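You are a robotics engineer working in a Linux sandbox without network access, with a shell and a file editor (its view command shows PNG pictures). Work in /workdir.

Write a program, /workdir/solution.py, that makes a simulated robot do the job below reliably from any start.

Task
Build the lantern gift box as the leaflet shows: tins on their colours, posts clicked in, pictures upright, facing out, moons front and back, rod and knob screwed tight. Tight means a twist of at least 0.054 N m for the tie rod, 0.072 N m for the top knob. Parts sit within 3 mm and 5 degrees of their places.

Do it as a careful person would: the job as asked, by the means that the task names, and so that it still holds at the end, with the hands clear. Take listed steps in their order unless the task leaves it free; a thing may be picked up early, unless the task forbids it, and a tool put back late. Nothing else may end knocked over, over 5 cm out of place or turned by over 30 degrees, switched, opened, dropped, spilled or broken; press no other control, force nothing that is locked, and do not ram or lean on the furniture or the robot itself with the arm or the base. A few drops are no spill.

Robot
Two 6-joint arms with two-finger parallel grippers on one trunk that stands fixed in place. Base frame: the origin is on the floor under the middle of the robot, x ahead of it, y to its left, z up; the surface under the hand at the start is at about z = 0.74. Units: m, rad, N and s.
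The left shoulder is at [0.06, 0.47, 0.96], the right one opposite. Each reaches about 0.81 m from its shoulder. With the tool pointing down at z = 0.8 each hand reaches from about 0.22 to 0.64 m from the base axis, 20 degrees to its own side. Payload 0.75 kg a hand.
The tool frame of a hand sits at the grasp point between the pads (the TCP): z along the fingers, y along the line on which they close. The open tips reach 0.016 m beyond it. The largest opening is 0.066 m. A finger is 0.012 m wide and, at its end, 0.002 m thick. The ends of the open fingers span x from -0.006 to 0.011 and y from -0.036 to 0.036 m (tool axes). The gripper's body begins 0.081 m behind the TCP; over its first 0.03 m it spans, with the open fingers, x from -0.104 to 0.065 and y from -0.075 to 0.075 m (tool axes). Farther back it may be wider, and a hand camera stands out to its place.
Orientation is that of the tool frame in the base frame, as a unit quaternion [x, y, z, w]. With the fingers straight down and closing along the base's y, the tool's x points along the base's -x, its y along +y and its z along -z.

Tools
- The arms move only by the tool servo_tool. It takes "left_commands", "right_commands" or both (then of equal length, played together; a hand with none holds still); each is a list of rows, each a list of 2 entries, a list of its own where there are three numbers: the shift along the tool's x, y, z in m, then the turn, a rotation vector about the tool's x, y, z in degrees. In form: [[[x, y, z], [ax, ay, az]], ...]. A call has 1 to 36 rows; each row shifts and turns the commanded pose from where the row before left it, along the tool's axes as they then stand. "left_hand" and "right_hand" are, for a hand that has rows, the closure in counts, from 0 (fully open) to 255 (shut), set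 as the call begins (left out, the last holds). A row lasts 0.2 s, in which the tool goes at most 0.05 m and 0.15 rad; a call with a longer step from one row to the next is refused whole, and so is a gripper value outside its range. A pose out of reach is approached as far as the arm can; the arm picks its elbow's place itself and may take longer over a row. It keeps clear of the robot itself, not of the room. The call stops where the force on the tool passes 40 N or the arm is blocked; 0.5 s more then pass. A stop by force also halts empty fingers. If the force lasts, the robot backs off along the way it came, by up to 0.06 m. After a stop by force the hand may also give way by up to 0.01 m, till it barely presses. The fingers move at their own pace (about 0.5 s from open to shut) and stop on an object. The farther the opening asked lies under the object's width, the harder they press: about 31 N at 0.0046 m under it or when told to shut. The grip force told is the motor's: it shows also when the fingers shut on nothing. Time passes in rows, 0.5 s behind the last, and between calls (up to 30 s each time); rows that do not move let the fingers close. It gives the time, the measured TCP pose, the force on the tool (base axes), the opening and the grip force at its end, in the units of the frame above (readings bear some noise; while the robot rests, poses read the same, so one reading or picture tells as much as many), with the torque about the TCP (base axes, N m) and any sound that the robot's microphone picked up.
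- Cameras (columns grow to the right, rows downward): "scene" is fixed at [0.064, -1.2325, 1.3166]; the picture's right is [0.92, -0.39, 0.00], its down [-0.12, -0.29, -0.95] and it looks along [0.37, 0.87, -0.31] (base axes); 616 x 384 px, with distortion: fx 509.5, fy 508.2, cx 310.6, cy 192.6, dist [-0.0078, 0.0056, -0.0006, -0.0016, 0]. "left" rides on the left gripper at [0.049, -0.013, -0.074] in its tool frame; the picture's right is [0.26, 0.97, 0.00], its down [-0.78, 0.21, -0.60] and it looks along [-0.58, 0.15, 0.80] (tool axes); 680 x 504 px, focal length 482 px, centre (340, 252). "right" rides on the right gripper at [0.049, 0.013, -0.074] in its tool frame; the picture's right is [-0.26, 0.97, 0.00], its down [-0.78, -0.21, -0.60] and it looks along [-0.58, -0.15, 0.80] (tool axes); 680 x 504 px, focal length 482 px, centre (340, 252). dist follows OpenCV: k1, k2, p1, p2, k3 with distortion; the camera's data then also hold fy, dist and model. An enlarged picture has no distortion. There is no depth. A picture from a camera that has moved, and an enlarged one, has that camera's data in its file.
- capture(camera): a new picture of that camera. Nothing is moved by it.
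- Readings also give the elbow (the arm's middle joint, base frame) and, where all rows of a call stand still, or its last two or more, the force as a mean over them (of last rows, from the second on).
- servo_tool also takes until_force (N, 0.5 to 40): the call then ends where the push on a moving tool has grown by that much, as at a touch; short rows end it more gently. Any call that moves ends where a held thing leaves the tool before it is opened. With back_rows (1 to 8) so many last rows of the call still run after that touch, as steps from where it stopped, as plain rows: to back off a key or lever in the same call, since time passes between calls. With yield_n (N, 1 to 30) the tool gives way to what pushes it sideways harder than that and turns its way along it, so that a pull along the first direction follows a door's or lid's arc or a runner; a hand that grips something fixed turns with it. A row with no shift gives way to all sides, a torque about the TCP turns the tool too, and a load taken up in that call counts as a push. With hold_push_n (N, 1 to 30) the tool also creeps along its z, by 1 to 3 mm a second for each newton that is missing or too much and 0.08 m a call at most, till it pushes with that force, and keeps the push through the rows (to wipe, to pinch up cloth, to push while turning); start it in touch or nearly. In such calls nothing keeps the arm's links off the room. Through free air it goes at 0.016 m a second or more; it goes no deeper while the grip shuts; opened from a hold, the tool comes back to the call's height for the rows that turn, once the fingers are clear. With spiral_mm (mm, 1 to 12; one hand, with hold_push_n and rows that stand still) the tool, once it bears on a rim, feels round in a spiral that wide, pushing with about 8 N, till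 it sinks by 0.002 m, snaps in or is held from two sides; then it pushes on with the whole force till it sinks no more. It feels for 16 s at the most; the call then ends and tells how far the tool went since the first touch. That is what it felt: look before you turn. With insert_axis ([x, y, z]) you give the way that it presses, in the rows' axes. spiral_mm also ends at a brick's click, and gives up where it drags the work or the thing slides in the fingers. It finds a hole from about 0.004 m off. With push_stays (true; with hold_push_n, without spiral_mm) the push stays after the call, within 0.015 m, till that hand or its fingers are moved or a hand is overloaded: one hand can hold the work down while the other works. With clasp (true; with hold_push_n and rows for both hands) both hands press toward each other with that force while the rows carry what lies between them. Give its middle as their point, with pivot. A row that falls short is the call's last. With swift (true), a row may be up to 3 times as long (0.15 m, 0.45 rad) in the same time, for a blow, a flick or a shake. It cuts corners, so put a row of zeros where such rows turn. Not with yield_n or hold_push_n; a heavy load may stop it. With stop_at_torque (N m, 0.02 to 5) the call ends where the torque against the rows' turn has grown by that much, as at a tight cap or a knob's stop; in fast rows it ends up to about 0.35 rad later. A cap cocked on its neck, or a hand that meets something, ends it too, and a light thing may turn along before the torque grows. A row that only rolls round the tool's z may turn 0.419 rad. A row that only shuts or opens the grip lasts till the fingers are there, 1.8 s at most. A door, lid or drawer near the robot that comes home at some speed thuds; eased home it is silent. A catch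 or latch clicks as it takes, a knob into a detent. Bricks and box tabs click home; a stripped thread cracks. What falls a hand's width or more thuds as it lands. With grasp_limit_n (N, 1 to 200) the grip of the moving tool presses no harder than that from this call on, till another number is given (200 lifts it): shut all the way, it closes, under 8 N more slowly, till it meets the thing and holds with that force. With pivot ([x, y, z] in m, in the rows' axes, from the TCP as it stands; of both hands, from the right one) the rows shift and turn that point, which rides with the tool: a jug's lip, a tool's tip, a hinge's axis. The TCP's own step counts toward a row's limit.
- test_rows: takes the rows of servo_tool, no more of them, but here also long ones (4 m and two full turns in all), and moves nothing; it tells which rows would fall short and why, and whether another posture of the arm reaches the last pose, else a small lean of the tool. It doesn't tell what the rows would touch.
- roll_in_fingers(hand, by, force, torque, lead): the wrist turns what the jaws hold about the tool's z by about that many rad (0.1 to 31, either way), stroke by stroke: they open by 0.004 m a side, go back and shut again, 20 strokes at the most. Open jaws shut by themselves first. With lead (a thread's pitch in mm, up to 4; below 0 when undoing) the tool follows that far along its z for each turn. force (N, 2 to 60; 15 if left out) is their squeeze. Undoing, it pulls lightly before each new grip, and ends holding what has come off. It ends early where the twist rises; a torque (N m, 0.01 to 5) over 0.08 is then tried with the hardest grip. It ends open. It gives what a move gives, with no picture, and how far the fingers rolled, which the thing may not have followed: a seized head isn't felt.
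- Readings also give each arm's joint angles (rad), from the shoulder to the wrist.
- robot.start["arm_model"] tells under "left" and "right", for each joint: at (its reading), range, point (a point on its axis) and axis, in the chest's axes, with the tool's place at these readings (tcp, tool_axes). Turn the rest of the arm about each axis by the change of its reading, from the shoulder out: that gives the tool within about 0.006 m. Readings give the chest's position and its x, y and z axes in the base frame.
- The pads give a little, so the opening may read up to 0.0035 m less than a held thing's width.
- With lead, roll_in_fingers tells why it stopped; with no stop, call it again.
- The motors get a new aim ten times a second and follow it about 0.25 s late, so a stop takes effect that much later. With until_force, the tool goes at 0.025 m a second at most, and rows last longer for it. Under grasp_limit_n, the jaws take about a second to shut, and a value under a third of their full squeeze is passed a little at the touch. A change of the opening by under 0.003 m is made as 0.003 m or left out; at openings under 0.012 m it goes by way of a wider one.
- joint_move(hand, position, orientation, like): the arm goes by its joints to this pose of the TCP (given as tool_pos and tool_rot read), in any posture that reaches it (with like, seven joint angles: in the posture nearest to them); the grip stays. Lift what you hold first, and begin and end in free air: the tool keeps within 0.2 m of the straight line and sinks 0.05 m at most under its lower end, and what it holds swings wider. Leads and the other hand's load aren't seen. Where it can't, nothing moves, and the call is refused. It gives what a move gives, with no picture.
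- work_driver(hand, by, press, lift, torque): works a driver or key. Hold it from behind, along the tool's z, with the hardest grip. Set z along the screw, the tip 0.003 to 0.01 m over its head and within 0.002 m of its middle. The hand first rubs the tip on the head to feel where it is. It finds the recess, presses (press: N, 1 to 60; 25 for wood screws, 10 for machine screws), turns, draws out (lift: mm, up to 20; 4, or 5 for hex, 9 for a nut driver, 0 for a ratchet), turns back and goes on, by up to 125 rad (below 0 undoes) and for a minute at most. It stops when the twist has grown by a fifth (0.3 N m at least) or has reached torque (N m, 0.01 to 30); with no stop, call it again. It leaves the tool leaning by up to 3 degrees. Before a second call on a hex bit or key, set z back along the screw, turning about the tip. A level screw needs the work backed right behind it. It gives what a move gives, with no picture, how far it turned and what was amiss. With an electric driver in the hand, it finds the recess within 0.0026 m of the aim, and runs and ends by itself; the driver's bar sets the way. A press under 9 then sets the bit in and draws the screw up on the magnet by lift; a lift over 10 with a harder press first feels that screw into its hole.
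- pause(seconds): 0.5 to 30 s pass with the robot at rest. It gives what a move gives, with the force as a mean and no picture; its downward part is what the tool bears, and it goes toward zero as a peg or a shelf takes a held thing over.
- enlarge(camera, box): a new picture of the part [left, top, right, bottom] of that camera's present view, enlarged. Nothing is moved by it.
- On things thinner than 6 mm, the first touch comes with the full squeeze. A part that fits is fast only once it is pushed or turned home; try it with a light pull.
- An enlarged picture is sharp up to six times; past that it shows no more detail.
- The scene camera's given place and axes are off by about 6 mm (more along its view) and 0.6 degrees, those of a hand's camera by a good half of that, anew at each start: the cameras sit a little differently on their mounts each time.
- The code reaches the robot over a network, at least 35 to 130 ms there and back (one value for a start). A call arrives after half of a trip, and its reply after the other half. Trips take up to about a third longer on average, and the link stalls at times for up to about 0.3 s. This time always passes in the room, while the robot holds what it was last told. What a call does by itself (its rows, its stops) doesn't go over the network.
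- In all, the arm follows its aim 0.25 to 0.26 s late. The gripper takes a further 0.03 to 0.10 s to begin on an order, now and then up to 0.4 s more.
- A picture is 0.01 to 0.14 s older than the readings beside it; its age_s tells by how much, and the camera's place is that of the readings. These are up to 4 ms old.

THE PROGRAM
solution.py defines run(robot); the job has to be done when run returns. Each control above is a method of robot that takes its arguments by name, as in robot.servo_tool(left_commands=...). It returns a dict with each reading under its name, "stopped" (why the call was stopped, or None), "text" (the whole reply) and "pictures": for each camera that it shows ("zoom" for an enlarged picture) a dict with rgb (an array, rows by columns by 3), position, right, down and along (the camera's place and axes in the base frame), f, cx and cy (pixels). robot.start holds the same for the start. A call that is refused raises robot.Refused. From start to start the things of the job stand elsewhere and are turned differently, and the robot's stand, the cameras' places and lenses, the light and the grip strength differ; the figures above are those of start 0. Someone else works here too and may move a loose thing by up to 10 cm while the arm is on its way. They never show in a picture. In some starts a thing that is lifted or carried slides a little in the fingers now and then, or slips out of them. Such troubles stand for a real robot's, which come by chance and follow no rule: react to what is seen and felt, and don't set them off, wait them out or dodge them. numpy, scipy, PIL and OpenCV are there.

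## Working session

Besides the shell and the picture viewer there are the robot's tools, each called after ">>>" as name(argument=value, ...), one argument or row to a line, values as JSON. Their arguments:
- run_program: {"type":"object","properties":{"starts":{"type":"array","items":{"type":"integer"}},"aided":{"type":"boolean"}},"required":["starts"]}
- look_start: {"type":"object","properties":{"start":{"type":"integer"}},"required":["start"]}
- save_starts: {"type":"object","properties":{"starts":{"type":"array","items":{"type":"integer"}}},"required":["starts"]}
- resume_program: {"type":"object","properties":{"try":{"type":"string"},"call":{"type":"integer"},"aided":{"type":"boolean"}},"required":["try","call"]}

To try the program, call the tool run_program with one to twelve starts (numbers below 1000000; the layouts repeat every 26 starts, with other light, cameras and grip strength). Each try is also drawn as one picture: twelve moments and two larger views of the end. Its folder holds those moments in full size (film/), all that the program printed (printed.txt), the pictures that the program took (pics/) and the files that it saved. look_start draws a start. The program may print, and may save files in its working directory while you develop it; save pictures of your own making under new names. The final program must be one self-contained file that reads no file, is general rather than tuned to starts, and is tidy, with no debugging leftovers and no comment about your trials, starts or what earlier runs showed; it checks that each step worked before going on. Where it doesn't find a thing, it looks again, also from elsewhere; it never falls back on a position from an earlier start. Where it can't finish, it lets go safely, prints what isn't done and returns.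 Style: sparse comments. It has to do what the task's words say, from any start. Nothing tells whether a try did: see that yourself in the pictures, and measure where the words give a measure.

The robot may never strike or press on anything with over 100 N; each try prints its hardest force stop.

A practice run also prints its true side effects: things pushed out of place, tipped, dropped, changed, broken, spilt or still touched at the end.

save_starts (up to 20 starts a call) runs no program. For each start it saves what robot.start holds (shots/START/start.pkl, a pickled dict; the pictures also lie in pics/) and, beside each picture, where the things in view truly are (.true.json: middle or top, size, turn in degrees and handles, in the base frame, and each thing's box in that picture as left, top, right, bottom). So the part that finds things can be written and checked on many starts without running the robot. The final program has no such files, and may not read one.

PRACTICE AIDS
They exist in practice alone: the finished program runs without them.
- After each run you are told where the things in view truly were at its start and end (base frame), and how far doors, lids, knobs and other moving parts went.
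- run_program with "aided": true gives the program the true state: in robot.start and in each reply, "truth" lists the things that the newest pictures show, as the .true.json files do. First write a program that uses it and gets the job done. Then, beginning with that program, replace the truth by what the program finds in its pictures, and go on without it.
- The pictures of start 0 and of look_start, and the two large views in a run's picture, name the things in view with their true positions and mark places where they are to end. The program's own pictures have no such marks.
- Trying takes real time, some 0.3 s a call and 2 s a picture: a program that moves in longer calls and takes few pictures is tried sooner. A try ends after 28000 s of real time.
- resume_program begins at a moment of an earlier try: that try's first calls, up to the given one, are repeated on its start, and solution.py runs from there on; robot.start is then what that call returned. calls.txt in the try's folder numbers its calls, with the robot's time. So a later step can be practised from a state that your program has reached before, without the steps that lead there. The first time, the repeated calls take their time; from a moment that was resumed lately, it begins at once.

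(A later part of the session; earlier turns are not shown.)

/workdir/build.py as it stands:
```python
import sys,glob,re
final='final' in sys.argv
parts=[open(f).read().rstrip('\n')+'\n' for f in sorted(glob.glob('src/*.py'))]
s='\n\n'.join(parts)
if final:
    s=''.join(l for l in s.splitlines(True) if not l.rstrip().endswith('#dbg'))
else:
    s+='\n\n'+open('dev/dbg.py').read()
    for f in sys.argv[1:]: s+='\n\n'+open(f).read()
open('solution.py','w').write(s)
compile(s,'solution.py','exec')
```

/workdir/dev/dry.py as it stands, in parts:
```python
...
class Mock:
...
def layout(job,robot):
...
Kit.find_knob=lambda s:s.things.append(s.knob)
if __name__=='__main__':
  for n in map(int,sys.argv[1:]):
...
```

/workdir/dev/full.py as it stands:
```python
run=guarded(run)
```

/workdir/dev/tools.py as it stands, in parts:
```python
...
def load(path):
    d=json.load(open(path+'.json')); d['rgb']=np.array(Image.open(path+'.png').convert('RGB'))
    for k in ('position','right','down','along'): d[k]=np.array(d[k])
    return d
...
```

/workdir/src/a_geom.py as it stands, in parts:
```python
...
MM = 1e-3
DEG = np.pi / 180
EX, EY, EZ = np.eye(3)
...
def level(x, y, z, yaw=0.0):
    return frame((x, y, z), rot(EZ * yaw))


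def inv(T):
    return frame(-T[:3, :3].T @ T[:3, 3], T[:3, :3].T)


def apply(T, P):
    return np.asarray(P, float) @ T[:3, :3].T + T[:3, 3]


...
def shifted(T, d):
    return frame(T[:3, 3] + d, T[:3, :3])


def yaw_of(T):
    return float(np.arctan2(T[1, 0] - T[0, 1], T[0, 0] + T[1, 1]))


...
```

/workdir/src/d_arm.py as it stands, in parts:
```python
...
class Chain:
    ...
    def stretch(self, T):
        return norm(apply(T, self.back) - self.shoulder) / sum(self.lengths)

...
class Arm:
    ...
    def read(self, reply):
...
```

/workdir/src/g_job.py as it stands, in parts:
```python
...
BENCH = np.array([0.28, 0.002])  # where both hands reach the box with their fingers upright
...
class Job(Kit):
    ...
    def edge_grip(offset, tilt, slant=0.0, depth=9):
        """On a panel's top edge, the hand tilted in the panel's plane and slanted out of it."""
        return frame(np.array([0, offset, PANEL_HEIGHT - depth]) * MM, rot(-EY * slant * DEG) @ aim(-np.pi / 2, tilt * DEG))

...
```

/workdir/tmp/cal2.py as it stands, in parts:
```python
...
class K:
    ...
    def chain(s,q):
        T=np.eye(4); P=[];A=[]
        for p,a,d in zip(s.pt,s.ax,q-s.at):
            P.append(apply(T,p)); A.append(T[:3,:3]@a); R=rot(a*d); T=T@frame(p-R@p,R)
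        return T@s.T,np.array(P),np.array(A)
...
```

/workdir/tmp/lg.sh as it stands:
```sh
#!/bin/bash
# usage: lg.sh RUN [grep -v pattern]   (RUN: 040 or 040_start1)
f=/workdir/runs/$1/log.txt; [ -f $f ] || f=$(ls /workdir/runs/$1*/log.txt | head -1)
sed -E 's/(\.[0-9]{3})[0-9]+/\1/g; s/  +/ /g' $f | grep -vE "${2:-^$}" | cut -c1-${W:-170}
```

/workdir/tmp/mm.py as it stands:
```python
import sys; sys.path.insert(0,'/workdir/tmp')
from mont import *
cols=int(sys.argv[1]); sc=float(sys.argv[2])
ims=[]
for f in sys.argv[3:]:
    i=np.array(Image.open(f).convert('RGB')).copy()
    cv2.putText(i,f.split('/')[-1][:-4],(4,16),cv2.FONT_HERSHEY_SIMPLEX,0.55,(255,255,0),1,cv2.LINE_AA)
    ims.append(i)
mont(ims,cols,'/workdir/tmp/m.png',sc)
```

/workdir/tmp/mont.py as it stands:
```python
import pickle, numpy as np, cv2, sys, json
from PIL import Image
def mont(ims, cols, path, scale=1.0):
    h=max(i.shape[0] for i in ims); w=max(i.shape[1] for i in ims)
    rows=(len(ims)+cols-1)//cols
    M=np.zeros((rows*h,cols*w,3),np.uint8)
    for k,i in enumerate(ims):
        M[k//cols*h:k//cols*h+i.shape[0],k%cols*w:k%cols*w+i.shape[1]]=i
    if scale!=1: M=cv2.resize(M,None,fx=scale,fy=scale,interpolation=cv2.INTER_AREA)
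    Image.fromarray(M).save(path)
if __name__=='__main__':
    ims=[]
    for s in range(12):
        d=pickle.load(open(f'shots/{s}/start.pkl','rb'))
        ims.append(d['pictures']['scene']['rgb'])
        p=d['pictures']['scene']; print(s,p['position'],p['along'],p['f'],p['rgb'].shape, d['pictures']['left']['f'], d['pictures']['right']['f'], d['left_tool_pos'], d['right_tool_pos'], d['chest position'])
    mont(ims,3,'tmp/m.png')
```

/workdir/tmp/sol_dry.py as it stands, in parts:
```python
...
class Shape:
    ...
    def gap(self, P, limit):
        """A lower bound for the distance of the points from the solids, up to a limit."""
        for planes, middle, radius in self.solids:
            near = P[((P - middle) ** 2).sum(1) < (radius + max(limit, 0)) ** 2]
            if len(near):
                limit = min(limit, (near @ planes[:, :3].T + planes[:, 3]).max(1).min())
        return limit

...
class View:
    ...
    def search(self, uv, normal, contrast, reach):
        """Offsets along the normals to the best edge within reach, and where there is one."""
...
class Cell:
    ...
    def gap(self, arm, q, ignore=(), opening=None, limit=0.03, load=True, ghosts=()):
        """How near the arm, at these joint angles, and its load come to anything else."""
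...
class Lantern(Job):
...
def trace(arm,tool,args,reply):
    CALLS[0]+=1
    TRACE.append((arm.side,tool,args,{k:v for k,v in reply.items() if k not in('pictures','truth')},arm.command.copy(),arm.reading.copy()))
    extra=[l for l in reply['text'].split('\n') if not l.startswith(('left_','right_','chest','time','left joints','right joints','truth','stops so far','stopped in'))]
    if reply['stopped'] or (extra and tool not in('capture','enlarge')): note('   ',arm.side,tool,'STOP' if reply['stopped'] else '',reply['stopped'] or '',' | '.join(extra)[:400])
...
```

```bash
cd /workdir && W=230 tmp/lg.sh 047_start50 'settle|viewpoint|^ \[|SAVED|File|\^|~|^ +[a-z]|turned|sight' | awk '/STEP 11 /{f=1} f' | head -34; W=230 tmp/lg.sh 047_start50 | grep "watch" | head -22 | cut -c1-200; python tmp/mm.py 3 0.7 $(ls runs/047_start50/*inspect.jpg | head -2) $(ls runs/047_start50/*watch.jpg | tail -12 | head -2) $(ls runs/047_start50/*watch.jpg | tail -2)
```

```text
[415] STEP 11 panel 1
[415] side [ 0.28 -0.06 0.77]
[415] choose panel (11, 7.0, 195) pick z [ 0.05 -0.42 -0.91] at [ 0. 20. 119.]
[418] confirm panel (81, 0.586) [-2.41 1.23 -0.15 -0.2 -0.05 0.88]
[423] gripped 1.799 [ 0.51 -0.69 0.84 0.3 0.03 -0.01]
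[424] grip 20 25 0
[424] lifted 1.799 [ 0.6 0.2 -3.6]
[425] spot [0.29 0.28 0.74] 0.0
[427] inspect panel 1.799 (84, 0.913) [ 0.86 -0.05 -0.44 0.08 0.17 -0.06] [0.39 0.26 1.01 0.1 0.43 0.16]
[429] stood [ 1.36 -0.5 1.05 -0.02 -0.14 0.34] [-1.17 1.34 12.29]
[436] inspect panel 1.799 (78, 0.886) [ 0.23 -0.05 -1.46 0.1 -0.04 0. ] [0.49 0.25 0.86 0.1 0.32 0.19]
[441] watch panel [(174, 0.925), (81, 0.9), (218, 0.919), (0, 0.0)] (0, 0) [1.84, 1.81] [-0.18 -0.19 0.81 0.07 -0.12 -0.03] [ 0.4 -0.72 -0.22 -0.06 -0.11 -0.07]
[446] push [-2. 0. -2. 0. 3. 0.] [ 0. 0. -2.] -> [ -0.08 -0.72 -11.33 -0.63 2.5 -0. ] [ 2.2 -6.9 2.8]
[447] push [ 0.5 0. -7. 0. 3. 0. ] [ 1.2 0. -1.5] -> [ 0.72 -0.55 -12.66 -0.34 2.4 -0.05] [ 5.7 -15.8 2. ]
[448] push [ 0.5 0. -9. 0. 0.5 0. ] [ 1. 0. -2.] -> [ 1.3 -1.83 -12.76 -0.12 -0.12 0.37] [-1.7 11.5 -3.9]
[450] watch panel [(156, 0.891), (67, 0.705), (228, 0.897), (0, 0.0)] (0, 0) [1.72, 1.69] [ 0.1 -0.61 -0.88 -0.13 -0.19 0.03] [-0.21 0.26 0.11 -0.05 -0.06 -0.07]
[450] seen [ 0.94 -1.89 -13.44 0.01 -0.25 0.39]
[454] watch panel [(159, 0.811), (64, 0.711), (221, 0.917), (0, 0.0)] (0, 0) [1.7, 1.68] [-0.1 0.2 0.26 0.54 0.19 -0.07] [-0.07 -0.04 -0.34 -0.04 -0.09 0.08]
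[459] push [-2. 0. -2. 0. 3. 0.] [ 0. 0. -2.] -> [ 0.22 -2.24 -12.68 -0.75 2.52 0.19] [ 2.3 -10.7 4. ]
[460] push [ 0.5 0. -7. 0. 3. 0. ] [ 1.2 0. -1.5] -> [ 1.35 -2.93 -12.39 -0.34 2.3 0.53] [ 4.5 -8.8 -0.1]
[461] push [ 0.5 0. -9. 0. 0.5 0. ] [ 1. 0. -2.] -> [ 2.77 -2.54 -12.63 -0.03 -0.56 0.57] [-1.5 12.1 -3.2]
[463] watch panel [(137, 0.796), (68, 0.723), (224, 0.896), (0, 0.0)] (0, 0) [1.67] [-0.14 -0.49 -0.68 -0.12 0.79 -0.01] [-0.13 -0.12 0.49 -0.06 0. -0.1 ]
[463] seen [ 0.87 -2.88 -14.5 0.04 0.33 0.6 ]
[467] watch panel [(156, 0.787), (67, 0.712), (237, 0.929), (0, 0.0)] (0, 0) [1.69, 1.66] [ 0.04 0.13 -0.2 0.55 0.3 -0.2 ] [-0. 0.11 -0.32 -0.08 -0.02 0.07]
[472] push [-2. 0. -2. 0. 3. 0.] [ 0. 0. -2.] -> [-1.5 2.36 -0.85 0.21 3.09 -0.03] [ 1.5 -7.4 8. ]
[473] push [-2. 2.5 -2. 0. 3. 0. ] [ 0. 0.62 -2. ] -> [-0.09 4.21 -0.8 0.47 2.82 0.1 ] [-1. 13.9 -1.4]
[474] push [-2. -2.5 -2. 0. 3. 0. ] [ 0. -0.62 -2. ] -> [ 0.07 -0.79 -0.92 0.36 2.86 -0.35] [ 1.4 -15.6 4.7]
[478] watch panel [(166, 0.798), (62, 0.666), (226, 0.918), (0, 0.0)] (0, 0) [1.68] [-0.07 0.14 0.37 0.13 -0.19 -0.03] [-0.21 -0.09 -0.04 -0.09 0.03 0.02]
[481] push [-2. 0. -2. 0. 3. 0.] [ 0. 0. -2.] -> [-2.35 -1.44 -8.39 -0.68 2.63 -0.07] [ 0.1 -9.1 5.2]
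[482] push [ 0.5 0. -7. 0. 3. 0. ] [ 1.2 0. -1.5] -> [ 0.5 -1.17 -9.66 -0.21 2.48 0.28] [ 4.7 -14.6 3.1]
[483] push [ 0.5 0. -9. 0. 0.5 0. ] [ 1. 0. -2.] -> [ 1.25 -2.62 -11.44 -0.12 -0.13 0.66] [ 0.7 3.1 -0.1]
[485] watch panel [(147, 0.84), (67, 0.712), (222, 0.913), (0, 0.0)] (0, 0) [1.71] [-0.04 -0.06 -0.09 -0.1 0.08 0.1 ] [-0.03 0.22 0.42 -0.03 0.03 -0.13]
[485] seen [ 0.9 -2.17 -11.95 0.08 -0.04 0.83]
[489] watch panel [(164, 0.82), (67, 0.705), (220, 0.890), (0, 0.0)] (0, 0) [1.67, 1.64] [-0.04 0.06 0.15 0.04 0.1 -0.12] [ 0.31 -0.17 -0. -0.09 -0.01 0.05]
[70] watch tin [(75, 0.872), (162, 0.830), (217, 0.986), (252, 1.0)] (0, 0) [1.84, 1.8] [ 0.23 -0.17 0.51 0.07 0.66 -0. ] [-0.18 0.52 0.22 0.12 -0.11 -0.03]
[80] watch tin [(32, 0.744), (132, 0.846), (194, 0.965), (285, 0.996)] (0, 0) [1.81] [-0.2 0.07 0.18 0.33 1.55 -0.02] [ 0.29 0.24 -0.21 0.25 -0.05 -0.02]
[96] watch tin [(72, 0.576), (169, 0.845), (442, 0.980), (233, 0.991)] (0, 0) [1.73, 1.7] [ 0.04 0.04 0.42 0.09 0.61 -0.01] [ 0.03 -0.48 0.25 0.03 -0.13 0.04]
[105] watch tin [(38, 0.567), (140, 0.880), (421, 0.967), (174, 0.896)] (0, 0) [1.73] [-0.02 -0.03 -0.14 0.08 0.96 -0.01] [ 0.24 0.88 0.11 0.03 -0.05 0.32]
[123] watch tin [(50, 0.684), (113, 0.594), (192, 0.964), (112, 1.0)] (0, 0) [1.6, 1.59, 1.58, 1.57] [-0.7 -0.6 1.3 0.52 0.91 -0.04] [-0.67 0.18 -0.1 0.05 -0.08 -0.02]
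[133] watch tin [(35, 0.813), (124, 0.821), (166, 0.892), (141, 0.992)] (0, 0) [1.76, 1.73, 1.71, 1.7] [ 0.24 -0.86 -0.54 -0.28 2.34 0.01] [ 0.22 -0.05 0.14 0.08 -0.09 -0. ]
[150] watch tin [(88, 0.8), (183, 0.879), (184, 0.968), (98, 0.830)] (0, 0) [1.77, 1.74, 1.74, 1.71] [ 1.42 -0.54 0.65 -0.25 0.46 0. ] [ 0.28 0.17 -0.3 0.04 -0.1 -0.04]
[159] watch tin [(50, 0.806), (140, 0.853), (163, 0.964), (148, 0.860)] (0, 0) [1.75] [-0.01 0. -0.02 0.03 0.32 -0. ] [-0.07 -0.09 -0.05 0.04 -0.03 0.03]
[177] watch post [(60, 0.697), (231, 0.871), (150, 0.847), (106, 0.876)] (0, 0) [1.69, 1.66, 1.66, 1.62] [ 1.57 0.19 0.81 0.35 -0.46 -1.21] [-0.5 -0.4 -0.31 0.02 -0.04 0.03]
[191] watch post [(57, 0.730), (215, 0.796), (139, 0.858), (107, 0.869)] (0, 0) [1.64, 1.62] [-0.04 -0.15 0.49 -0.91 0.11 0.06] [ 0.13 0.38 0.33 0.03 -0.02 -0.07]
[215] watch post [(126, 0.692), (178, 0.709), (306, 0.918), (250, 0.957)] (0, 0) [1.64, 1.61] [ 0.88 0.13 1.01 0.23 -0.55 -0.89] [-0.14 0.58 0.24 0.01 -0.18 0.42]
[248] watch post [(110, 0.887), (204, 0.790), (77, 0.846), (50, 1.0)] (0, 0) [1.72, 1.69] [ 0.74 -0.55 0.13 -0.41 0.09 -0.4 ] [-0.21 -0.76 -1.19 0.13 0.01 0.09]
[275] watch post [(101, 0.551), (177, 0.591), (384, 0.950), (52, 1.0)] (0, 0) [1.53] [ 0.16 -0.45 0.45 -0.27 -0.36 -0.07] [ 0.03 0.85 0.6 0.08 -0.13 0.06]
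[304] watch rod [(76, 0.844), (150, 0.914), (279, 0.914), (106, 0.905)] (0, 0) [1.8, 1.78] [0.22 0.75 1.89 0.18 0.27 0.03] [-0.43 -0.77 0.54 -0. 0. 0.02]
[309] watch rod [(100, 0.781), (160, 0.958), (284, 0.919), (107, 0.758)] (0, 0) [1.75] [-0.07 0. -0.13 -0.05 -0.11 0. ] [ 0.2 0.13 -0.08 -0.06 -0.08 0.03]
[323] watch rod [(104, 0.866), (153, 0.944), (275, 0.941), (103, 0.715)] (0, 0) [1.78] [ 0.1 0.06 0.16 0.36 -0.49 -0. ] [ 0.13 0.32 -0.15 -0.02 -0.07 -0.03]
[327] watch rod [(112, 0.888), (156, 0.951), (280, 0.918), (103, 0.780)] (0, 0) [1.8] [ 0.01 -0.04 -0.35 -0.24 0.03 0. ] [-0.23 0.02 0.3 -0.02 -0.08 0.01]
[334] watch rod [(104, 0.845), (157, 0.951), (276, 0.929), (107, 0.708)] (0, 0) [1.76] [-0.04 -0.03 -0.04 -0.19 0.2 0. ] [-0.27 0.23 -0.22 -0.01 -0.08 -0.1 ]
[441] watch panel [(174, 0.925), (81, 0.9), (218, 0.919), (0, 0.0)] (0, 0) [1.84, 1.81] [-0.18 -0.19 0.81 0.07 -0.12 -0.03] [ 0.4 -0.72 -0.22 -0.06 -0.11 -0.07]
[450] watch panel [(156, 0.891), (67, 0.705), (228, 0.897), (0, 0.0)] (0, 0) [1.72, 1.69] [ 0.1 -0.61 -0.88 -0.13 -0.19 0.03] [-0.21 0.26 0.11 -0.05 -0.06 -0.07]
[454] watch panel [(159, 0.811), (64, 0.711), (221, 0.917), (0, 0.0)] (0, 0) [1.7, 1.68] [-0.1 0.2 0.26 0.54 0.19 -0.07] [-0.07 -0.04 -0.34 -0.04 -0.09 0.08]
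[463] watch panel [(137, 0.796), (68, 0.723), (224, 0.896), (0, 0.0)] (0, 0) [1.67] [-0.14 -0.49 -0.68 -0.12 0.79 -0.01] [-0.13 -0.12 0.49 -0.06 0. -0.1 ]
```

View /workdir/tmp/m.png

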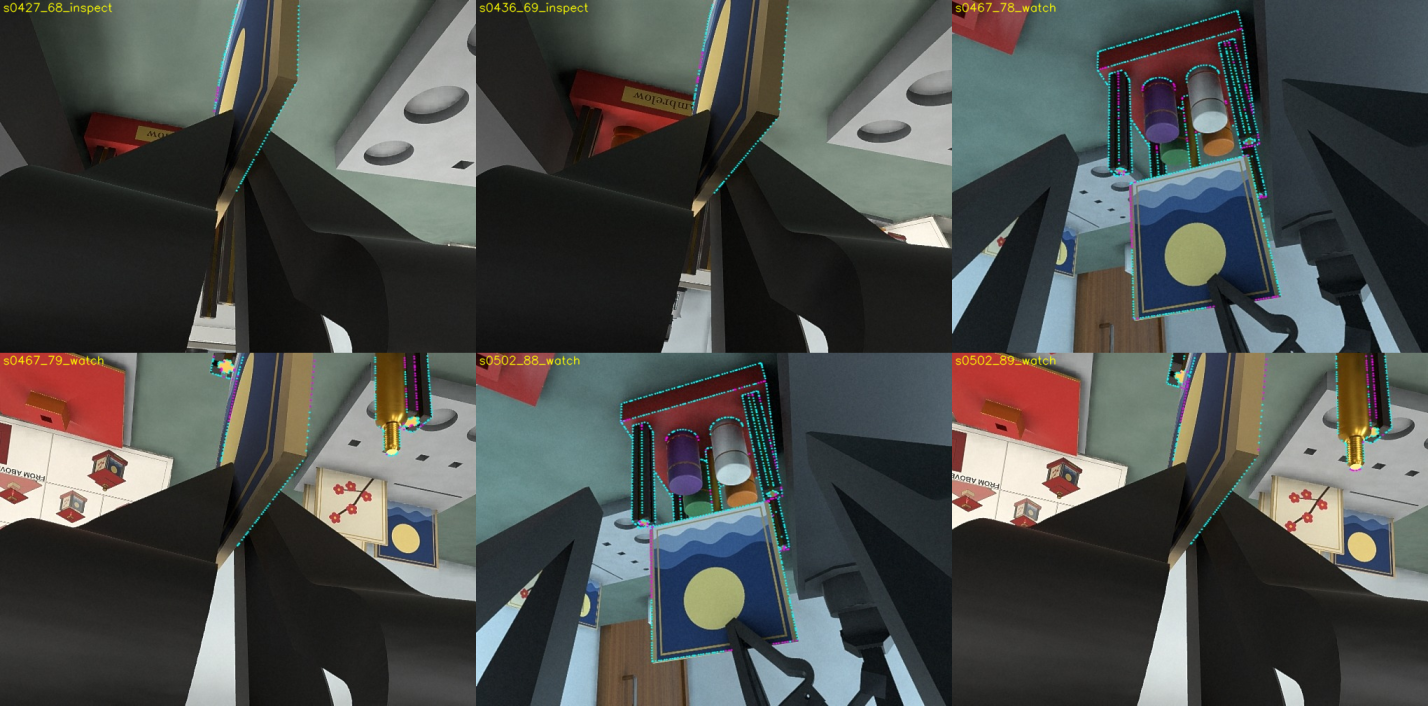

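```bash
cd /workdir && cat > tmp/slides.py <<'E'
import re,glob,sys,numpy as np
for f in sorted(sum([glob.glob(f'/workdir/runs/{r}_start*/log.txt') for r in sys.argv[1:]],[])):
    out=[]; first=False; n=0
    for l in open(f):
        if 'STEP' in l: first=True
        m=re.search(r'^\[(\d+)\]\s+watch ([a-z ]+) \[.*\] \[([^\]]*)\] \[([^\]]*)\]$',l)
        if m:
            x=np.array(m[3].split(),float); n+=first
            if (np.abs(x[:3]).max()>3.5 or np.abs(x[3:]).max()>3.5): out.append(f"{m[1]}{'*' if first else ''} {m[2]} {x[[0,2,4]].round().astype(int).tolist()}")
            first=False
    print(f.split('/')[-2],n,'; '.join(out))
E
python tmp/slides.py 043 044 045 046 047; grep -h "grasp_force" -m1 runs/047_start68/log.txt; python - <<'E'
import pickle,glob
for f in sorted(glob.glob('/workdir/runs/04[467]_start*/trace.pkl')):
    T=pickle.load(open(f,'rb')); print(f.split('/')[-2],max(t[3]['left_grasp_force'] for t in T),max(t[3]['right_grasp_force'] for t in T),end='; ')
E
```

```text
043_start27 0 
043_start28 0 
044_start29 2 
044_start32 5 
044_start40 10 193* post [1, -4, -2]; 224* post [-4, -8, 1]; 448* panel [4, -5, 0]
044_start49 0 
045_start33 0 
045_start34 0 
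045_start36 0 
045_start38 0 
045_start43 0 
045_start48 0 
046_start33 12 446* panel [1, 1, -5]
046_start34 11 489 panel [1, 0, -4]
046_start36 16 472 panel [1, 1, -5]; 591* panel [6, -3, 0]
046_start38 11 235 post [0, 0, -4]; 535* panel [1, -4, -5]; 549 panel [-2, -2, -4]; 573 panel [1, 0, -4]
046_start43 15 248 post [-3, -5, -6]; 488* panel [-1, -2, 5]
046_start48 11 549 panel [0, 1, -4]; 561 panel [1, 0, -5]; 581 panel [-1, 5, 0]
047_start50 10 
047_start51 0 
047_start56 0 
047_start57 0 
047_start59 0 
047_start60 12 469* panel [1, 0, -4]
047_start62 0 
047_start63 0 
047_start65 16 
047_start66 11 
047_start67 11 
047_start68 14 128* tin [6, -1, -5]; 138 tin [7, 12, 0]; 152* tin [1, 1, -8]; 180* tin [0, -8, -2]; 627 panel [-1, 1, 5]; 639 panel [0, 1, 4]; 651 panel [-1, 0, 4]; 738* large roof [0, -6, -1]
044_start29 33.7 33.4; 044_start32 29.6 29.1; 044_start40 34.0 32.8; 044_start49 0.1 0.1; 046_start33 33.9 33.4; 046_start34 33.1 32.3; 046_start36 33.8 33.4; 046_start38 29.7 29.6; 046_start43 21.9 22.1; 046_start48 33.8 33.3; 047_start50 33.7 33.4; 047_start51 0.1 0.1; 047_start56 0.2 0.2; 047_start57 0.1 0.1; 047_start59 0.2 0.2; 047_start60 29.7 29.6; 047_start62 0.2 0.1; 047_start63 0.2 33.2; 047_start65 29.8 29.4; 047_start66 27.9 27.4; 047_start67 31.0 30.3; 047_start68 33.7 33.7; 
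```

```bash
cd /workdir && python build.py dev/aided.py dev/full.py && cat > tmp/r1.py <<'E'
import sys; sys.argv=sys.argv[:1]
src=open('/workdir/dev/dry.py').read().split("if __name__")[0]; exec(src)
for n in range(26):
    r=Mock(n); job=Lantern(r); layout(job,r); arm=job.left; start=job.rack.T
    job.base.T=level(*BENCH,.742)
    grips=[job.edge_grip(o,t,0,14) for o in (20,40) for t in (25,35,45)]
    def need(T): return max(min(arm.chain.stretch(shifted(T@shifted(p.T,EX*.003)@G,EZ*.03)) for G in grips) for p in job.panels)
    out=[]
    for turn in (0,8,15):
        best=None
        for dx,dy in sorted(itertools.product(range(0,-101,-5),range(0,101,5)),key=lambda d:np.hypot(*d)):
            T=level(start[0,3]+dx*MM,start[1,3]+dy*MM,.74,turn*DEG)
            if need(T)<.965 and job.base.shape.gap(apply(inv(job.base.T)@T,job.rack.shape.skin),.03)>.02: best=(dx,dy); break
        out.append(best)
    print(n,(start[:2,3]*1000).round(),round(yaw_of(start)/DEG),round(need(start),3),out)
E
python tmp/r1.py
```

```text
0 [522. 248.] 0 1.022 [(-35, 5), (-15, 5), (0, 0)]
1 [536. 256.] 2 1.034 [(-45, 20), (-30, 0), (-10, 0)]
2 [535. 269.] 5 1.019 [(-45, 5), (-25, 5), (-10, 0)]
3 [528. 245.] 0 1.034 [(-40, 15), (-20, 15), (-5, 0)]
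4 [517. 258.] 3 1.0 [(-30, 0), (-10, 0), (0, 0)]
5 [518. 250.] 1 1.011 [(-30, 10), (-10, 5), (0, 0)]
6 [536. 153.] 3 1.071 [(-55, 95), (-45, 30), (-30, 5)]
7 [524. 153.] 3 1.052 [(-40, 95), (-35, 20), (-20, 0)]
8 [525. 254.] -2 1.034 [(-40, 0), (-20, 0), (0, 0)]
9 [516. 243.] -2 1.023 [(-30, 10), (-10, 5), (0, 0)]
10 [530. 260.] 0 1.032 [(-40, 10), (-20, 15), (-5, 0)]
11 [530. 160.] 0 1.07 [(-45, 90), (-40, 15), (-20, 10)]
12 [542. 161.] 3 1.076 [(-60, 90), (-55, 5), (-35, 5)]
13 [540. 159.] 6 1.06 [(-55, 90), (-50, 20), (-30, 15)]
14 [547. 156.] -4 1.115 [(-60, 95), (-55, 25), (-35, 20)]
15 [540. 205.] 0 1.066 [(-55, 45), (-40, 10), (-20, 10)]
16 [530. 210.] 0 1.048 [(-45, 40), (-30, 5), (-10, 5)]
17 [522. 253.] -2 1.029 [(-35, 5), (-15, 0), (0, 0)]
18 [532. 260.] 1 1.032 [(-45, 0), (-25, 0), (-5, 0)]
19 [529. 253.] -3 1.043 [(-40, 10), (-20, 10), (-5, 0)]
20 [530. 210.] 0 1.048 [(-45, 40), (-30, 5), (-10, 5)]
21 [520. 257.] -3 1.027 [(-30, 10), (-15, 0), (0, 0)]
22 [548. 198.] 0 1.081 [(-65, 50), (-50, 10), (-30, 5)]
23 [530. 160.] 0 1.071 [(-45, 90), (-40, 15), (-20, 15)]
24 [529. 251.] 6 1.009 [(-40, 15), (-20, 15), (-5, 0)]
25 [531. 161.] 1 1.067 [(-45, 90), (-40, 20), (-20, 15)]
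```

```bash
cd /workdir && cat > tmp/sup.py <<'E'
import re,glob,sys,numpy as np,collections
D=collections.defaultdict(list)
for f in sorted(sum([glob.glob(f'/workdir/runs/{r}_start*/log.txt') for r in sys.argv[1:]],[])):
    for l in open(f):
        m=re.search(r'^\[(\d+)\]\s+watch ([a-z ]+) (\[\(.*?\)\])',l)
        if m:
            s=eval(m[3]); tot=lambda a:(sum(h for h,_ in a),sum(h for h,_ in a)/max(1,sum(h/x for h,x in a if x)))
            D[m[2]].append((*tot(s[:2]),*tot(s[2:]),f.split('/')[-2][-7:]+'@'+m[1]))
for k,v in D.items():
    print(k,len(v),'part',[(r[0],round(r[1],2),r[4]) for r in sorted(v,key=lambda r:r[1])[:5]],'med',round(np.median([r[1] for r in v]),2))
    print('    base',[(r[2],round(r[3],2),r[4]) for r in sorted(v,key=lambda r:r[3])[:4]],'min hits',min(r[2] for r in v))
E
python tmp/sup.py 043 044 046 047; ls runs/047_start56/pics | tail -3; python tmp/mm.py 3 0.7 runs/047_start56/pics/*012_left.png runs/047_start57/pics/*012_left.png runs/047_start65/s04*take.jpg
```

```text
tin 132 part [(48, 0.21, 'start68@162'), (46, 0.27, 'start68@138'), (81, 0.3, 'start36@76'), (103, 0.39, 'start68@128'), (123, 0.46, 'start65@137')] med 0.81
    base [(250, 0.82, 'start43@170'), (299, 0.84, 'start67@160'), (557, 0.85, 'start68@138'), (329, 0.86, 'start48@222')] min hits 205
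post 74 part [(93, 0.16, 'start28@175'), (162, 0.35, 'start48@239'), (173, 0.38, 'start43@271'), (188, 0.41, 'start32@176'), (265, 0.42, 'start28@197')] med 0.67
    base [(231, 0.74, 'start68@246'), (231, 0.79, 'start68@230'), (235, 0.79, 'start67@178'), (462, 0.83, 'start68@283')] min hits 79
rod 50 part [(142, 0.53, 'start38@345'), (147, 0.57, 'start38@327'), (160, 0.58, 'start38@332'), (164, 0.61, 'start38@341'), (172, 0.76, 'start48@362')] med 0.86
    base [(344, 0.78, 'start68@358'), (344, 0.79, 'start68@363'), (352, 0.81, 'start28@294'), (353, 0.81, 'start68@353')] min hits 344
panel 152 part [(136, 0.52, 'start43@436'), (67, 0.67, 'start28@503'), (181, 0.68, 'start38@553'), (213, 0.73, 'start68@521'), (189, 0.74, 'start38@549')] med 0.93
    base [(19, 0.33, 'start36@543'), (18, 0.34, 'start36@539'), (17, 0.37, 'start36@553'), (21, 0.41, 'start36@520')] min hits 9
large roof 19 part [(281, 0.64, 'start68@783'), (265, 0.67, 'start28@685'), (294, 0.67, 'start65@587'), (302, 0.68, 'start68@774'), (299, 0.69, 'start68@770')] med 0.72
    base [(20, 0.47, 'start68@783'), (22, 0.5, 'start68@774'), (22, 0.51, 'start68@757'), (23, 0.53, 'start68@748')] min hits 20
small roof 12 part [(241, 0.54, 'start28@714'), (236, 0.57, 'start28@718'), (235, 0.59, 'start65@620'), (268, 0.6, 'start36@680'), (253, 0.61, 'start43@672')] med 0.69
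    base [(97, 0.82, 'start43@659'), (118, 0.88, 'start36@667'), (126, 0.89, 'start36@680'), (121, 0.9, 'start36@676')] min hits 12
knob 6 part [(112, 0.61, 'start36@706'), (104, 0.63, 'start65@658'), (111, 0.65, 'start65@667'), (119, 0.65, 'start36@714'), (112, 0.67, 'start28@760')] med 0.65
    base [(0, 0.0, 'start36@706'), (0, 0.0, 'start36@714'), (69, 0.83, 'start28@768'), (70, 0.9, 'start28@760')] min hits 0
014_left.png
015_left.json
015_left.pngTraceback (most recent call last):
  File "/workdir/tmp/mm.py", line 6, in <module>
    i=np.array(Image.open(f).convert('RGB')).copy()
               ~~~~~~~~~~^^^
    fp = builtins.open(filename, "rb")
FileNotFoundError: [Errno 2] No such file or directory: 'runs/047_start56/pics/*012_left.png'
```

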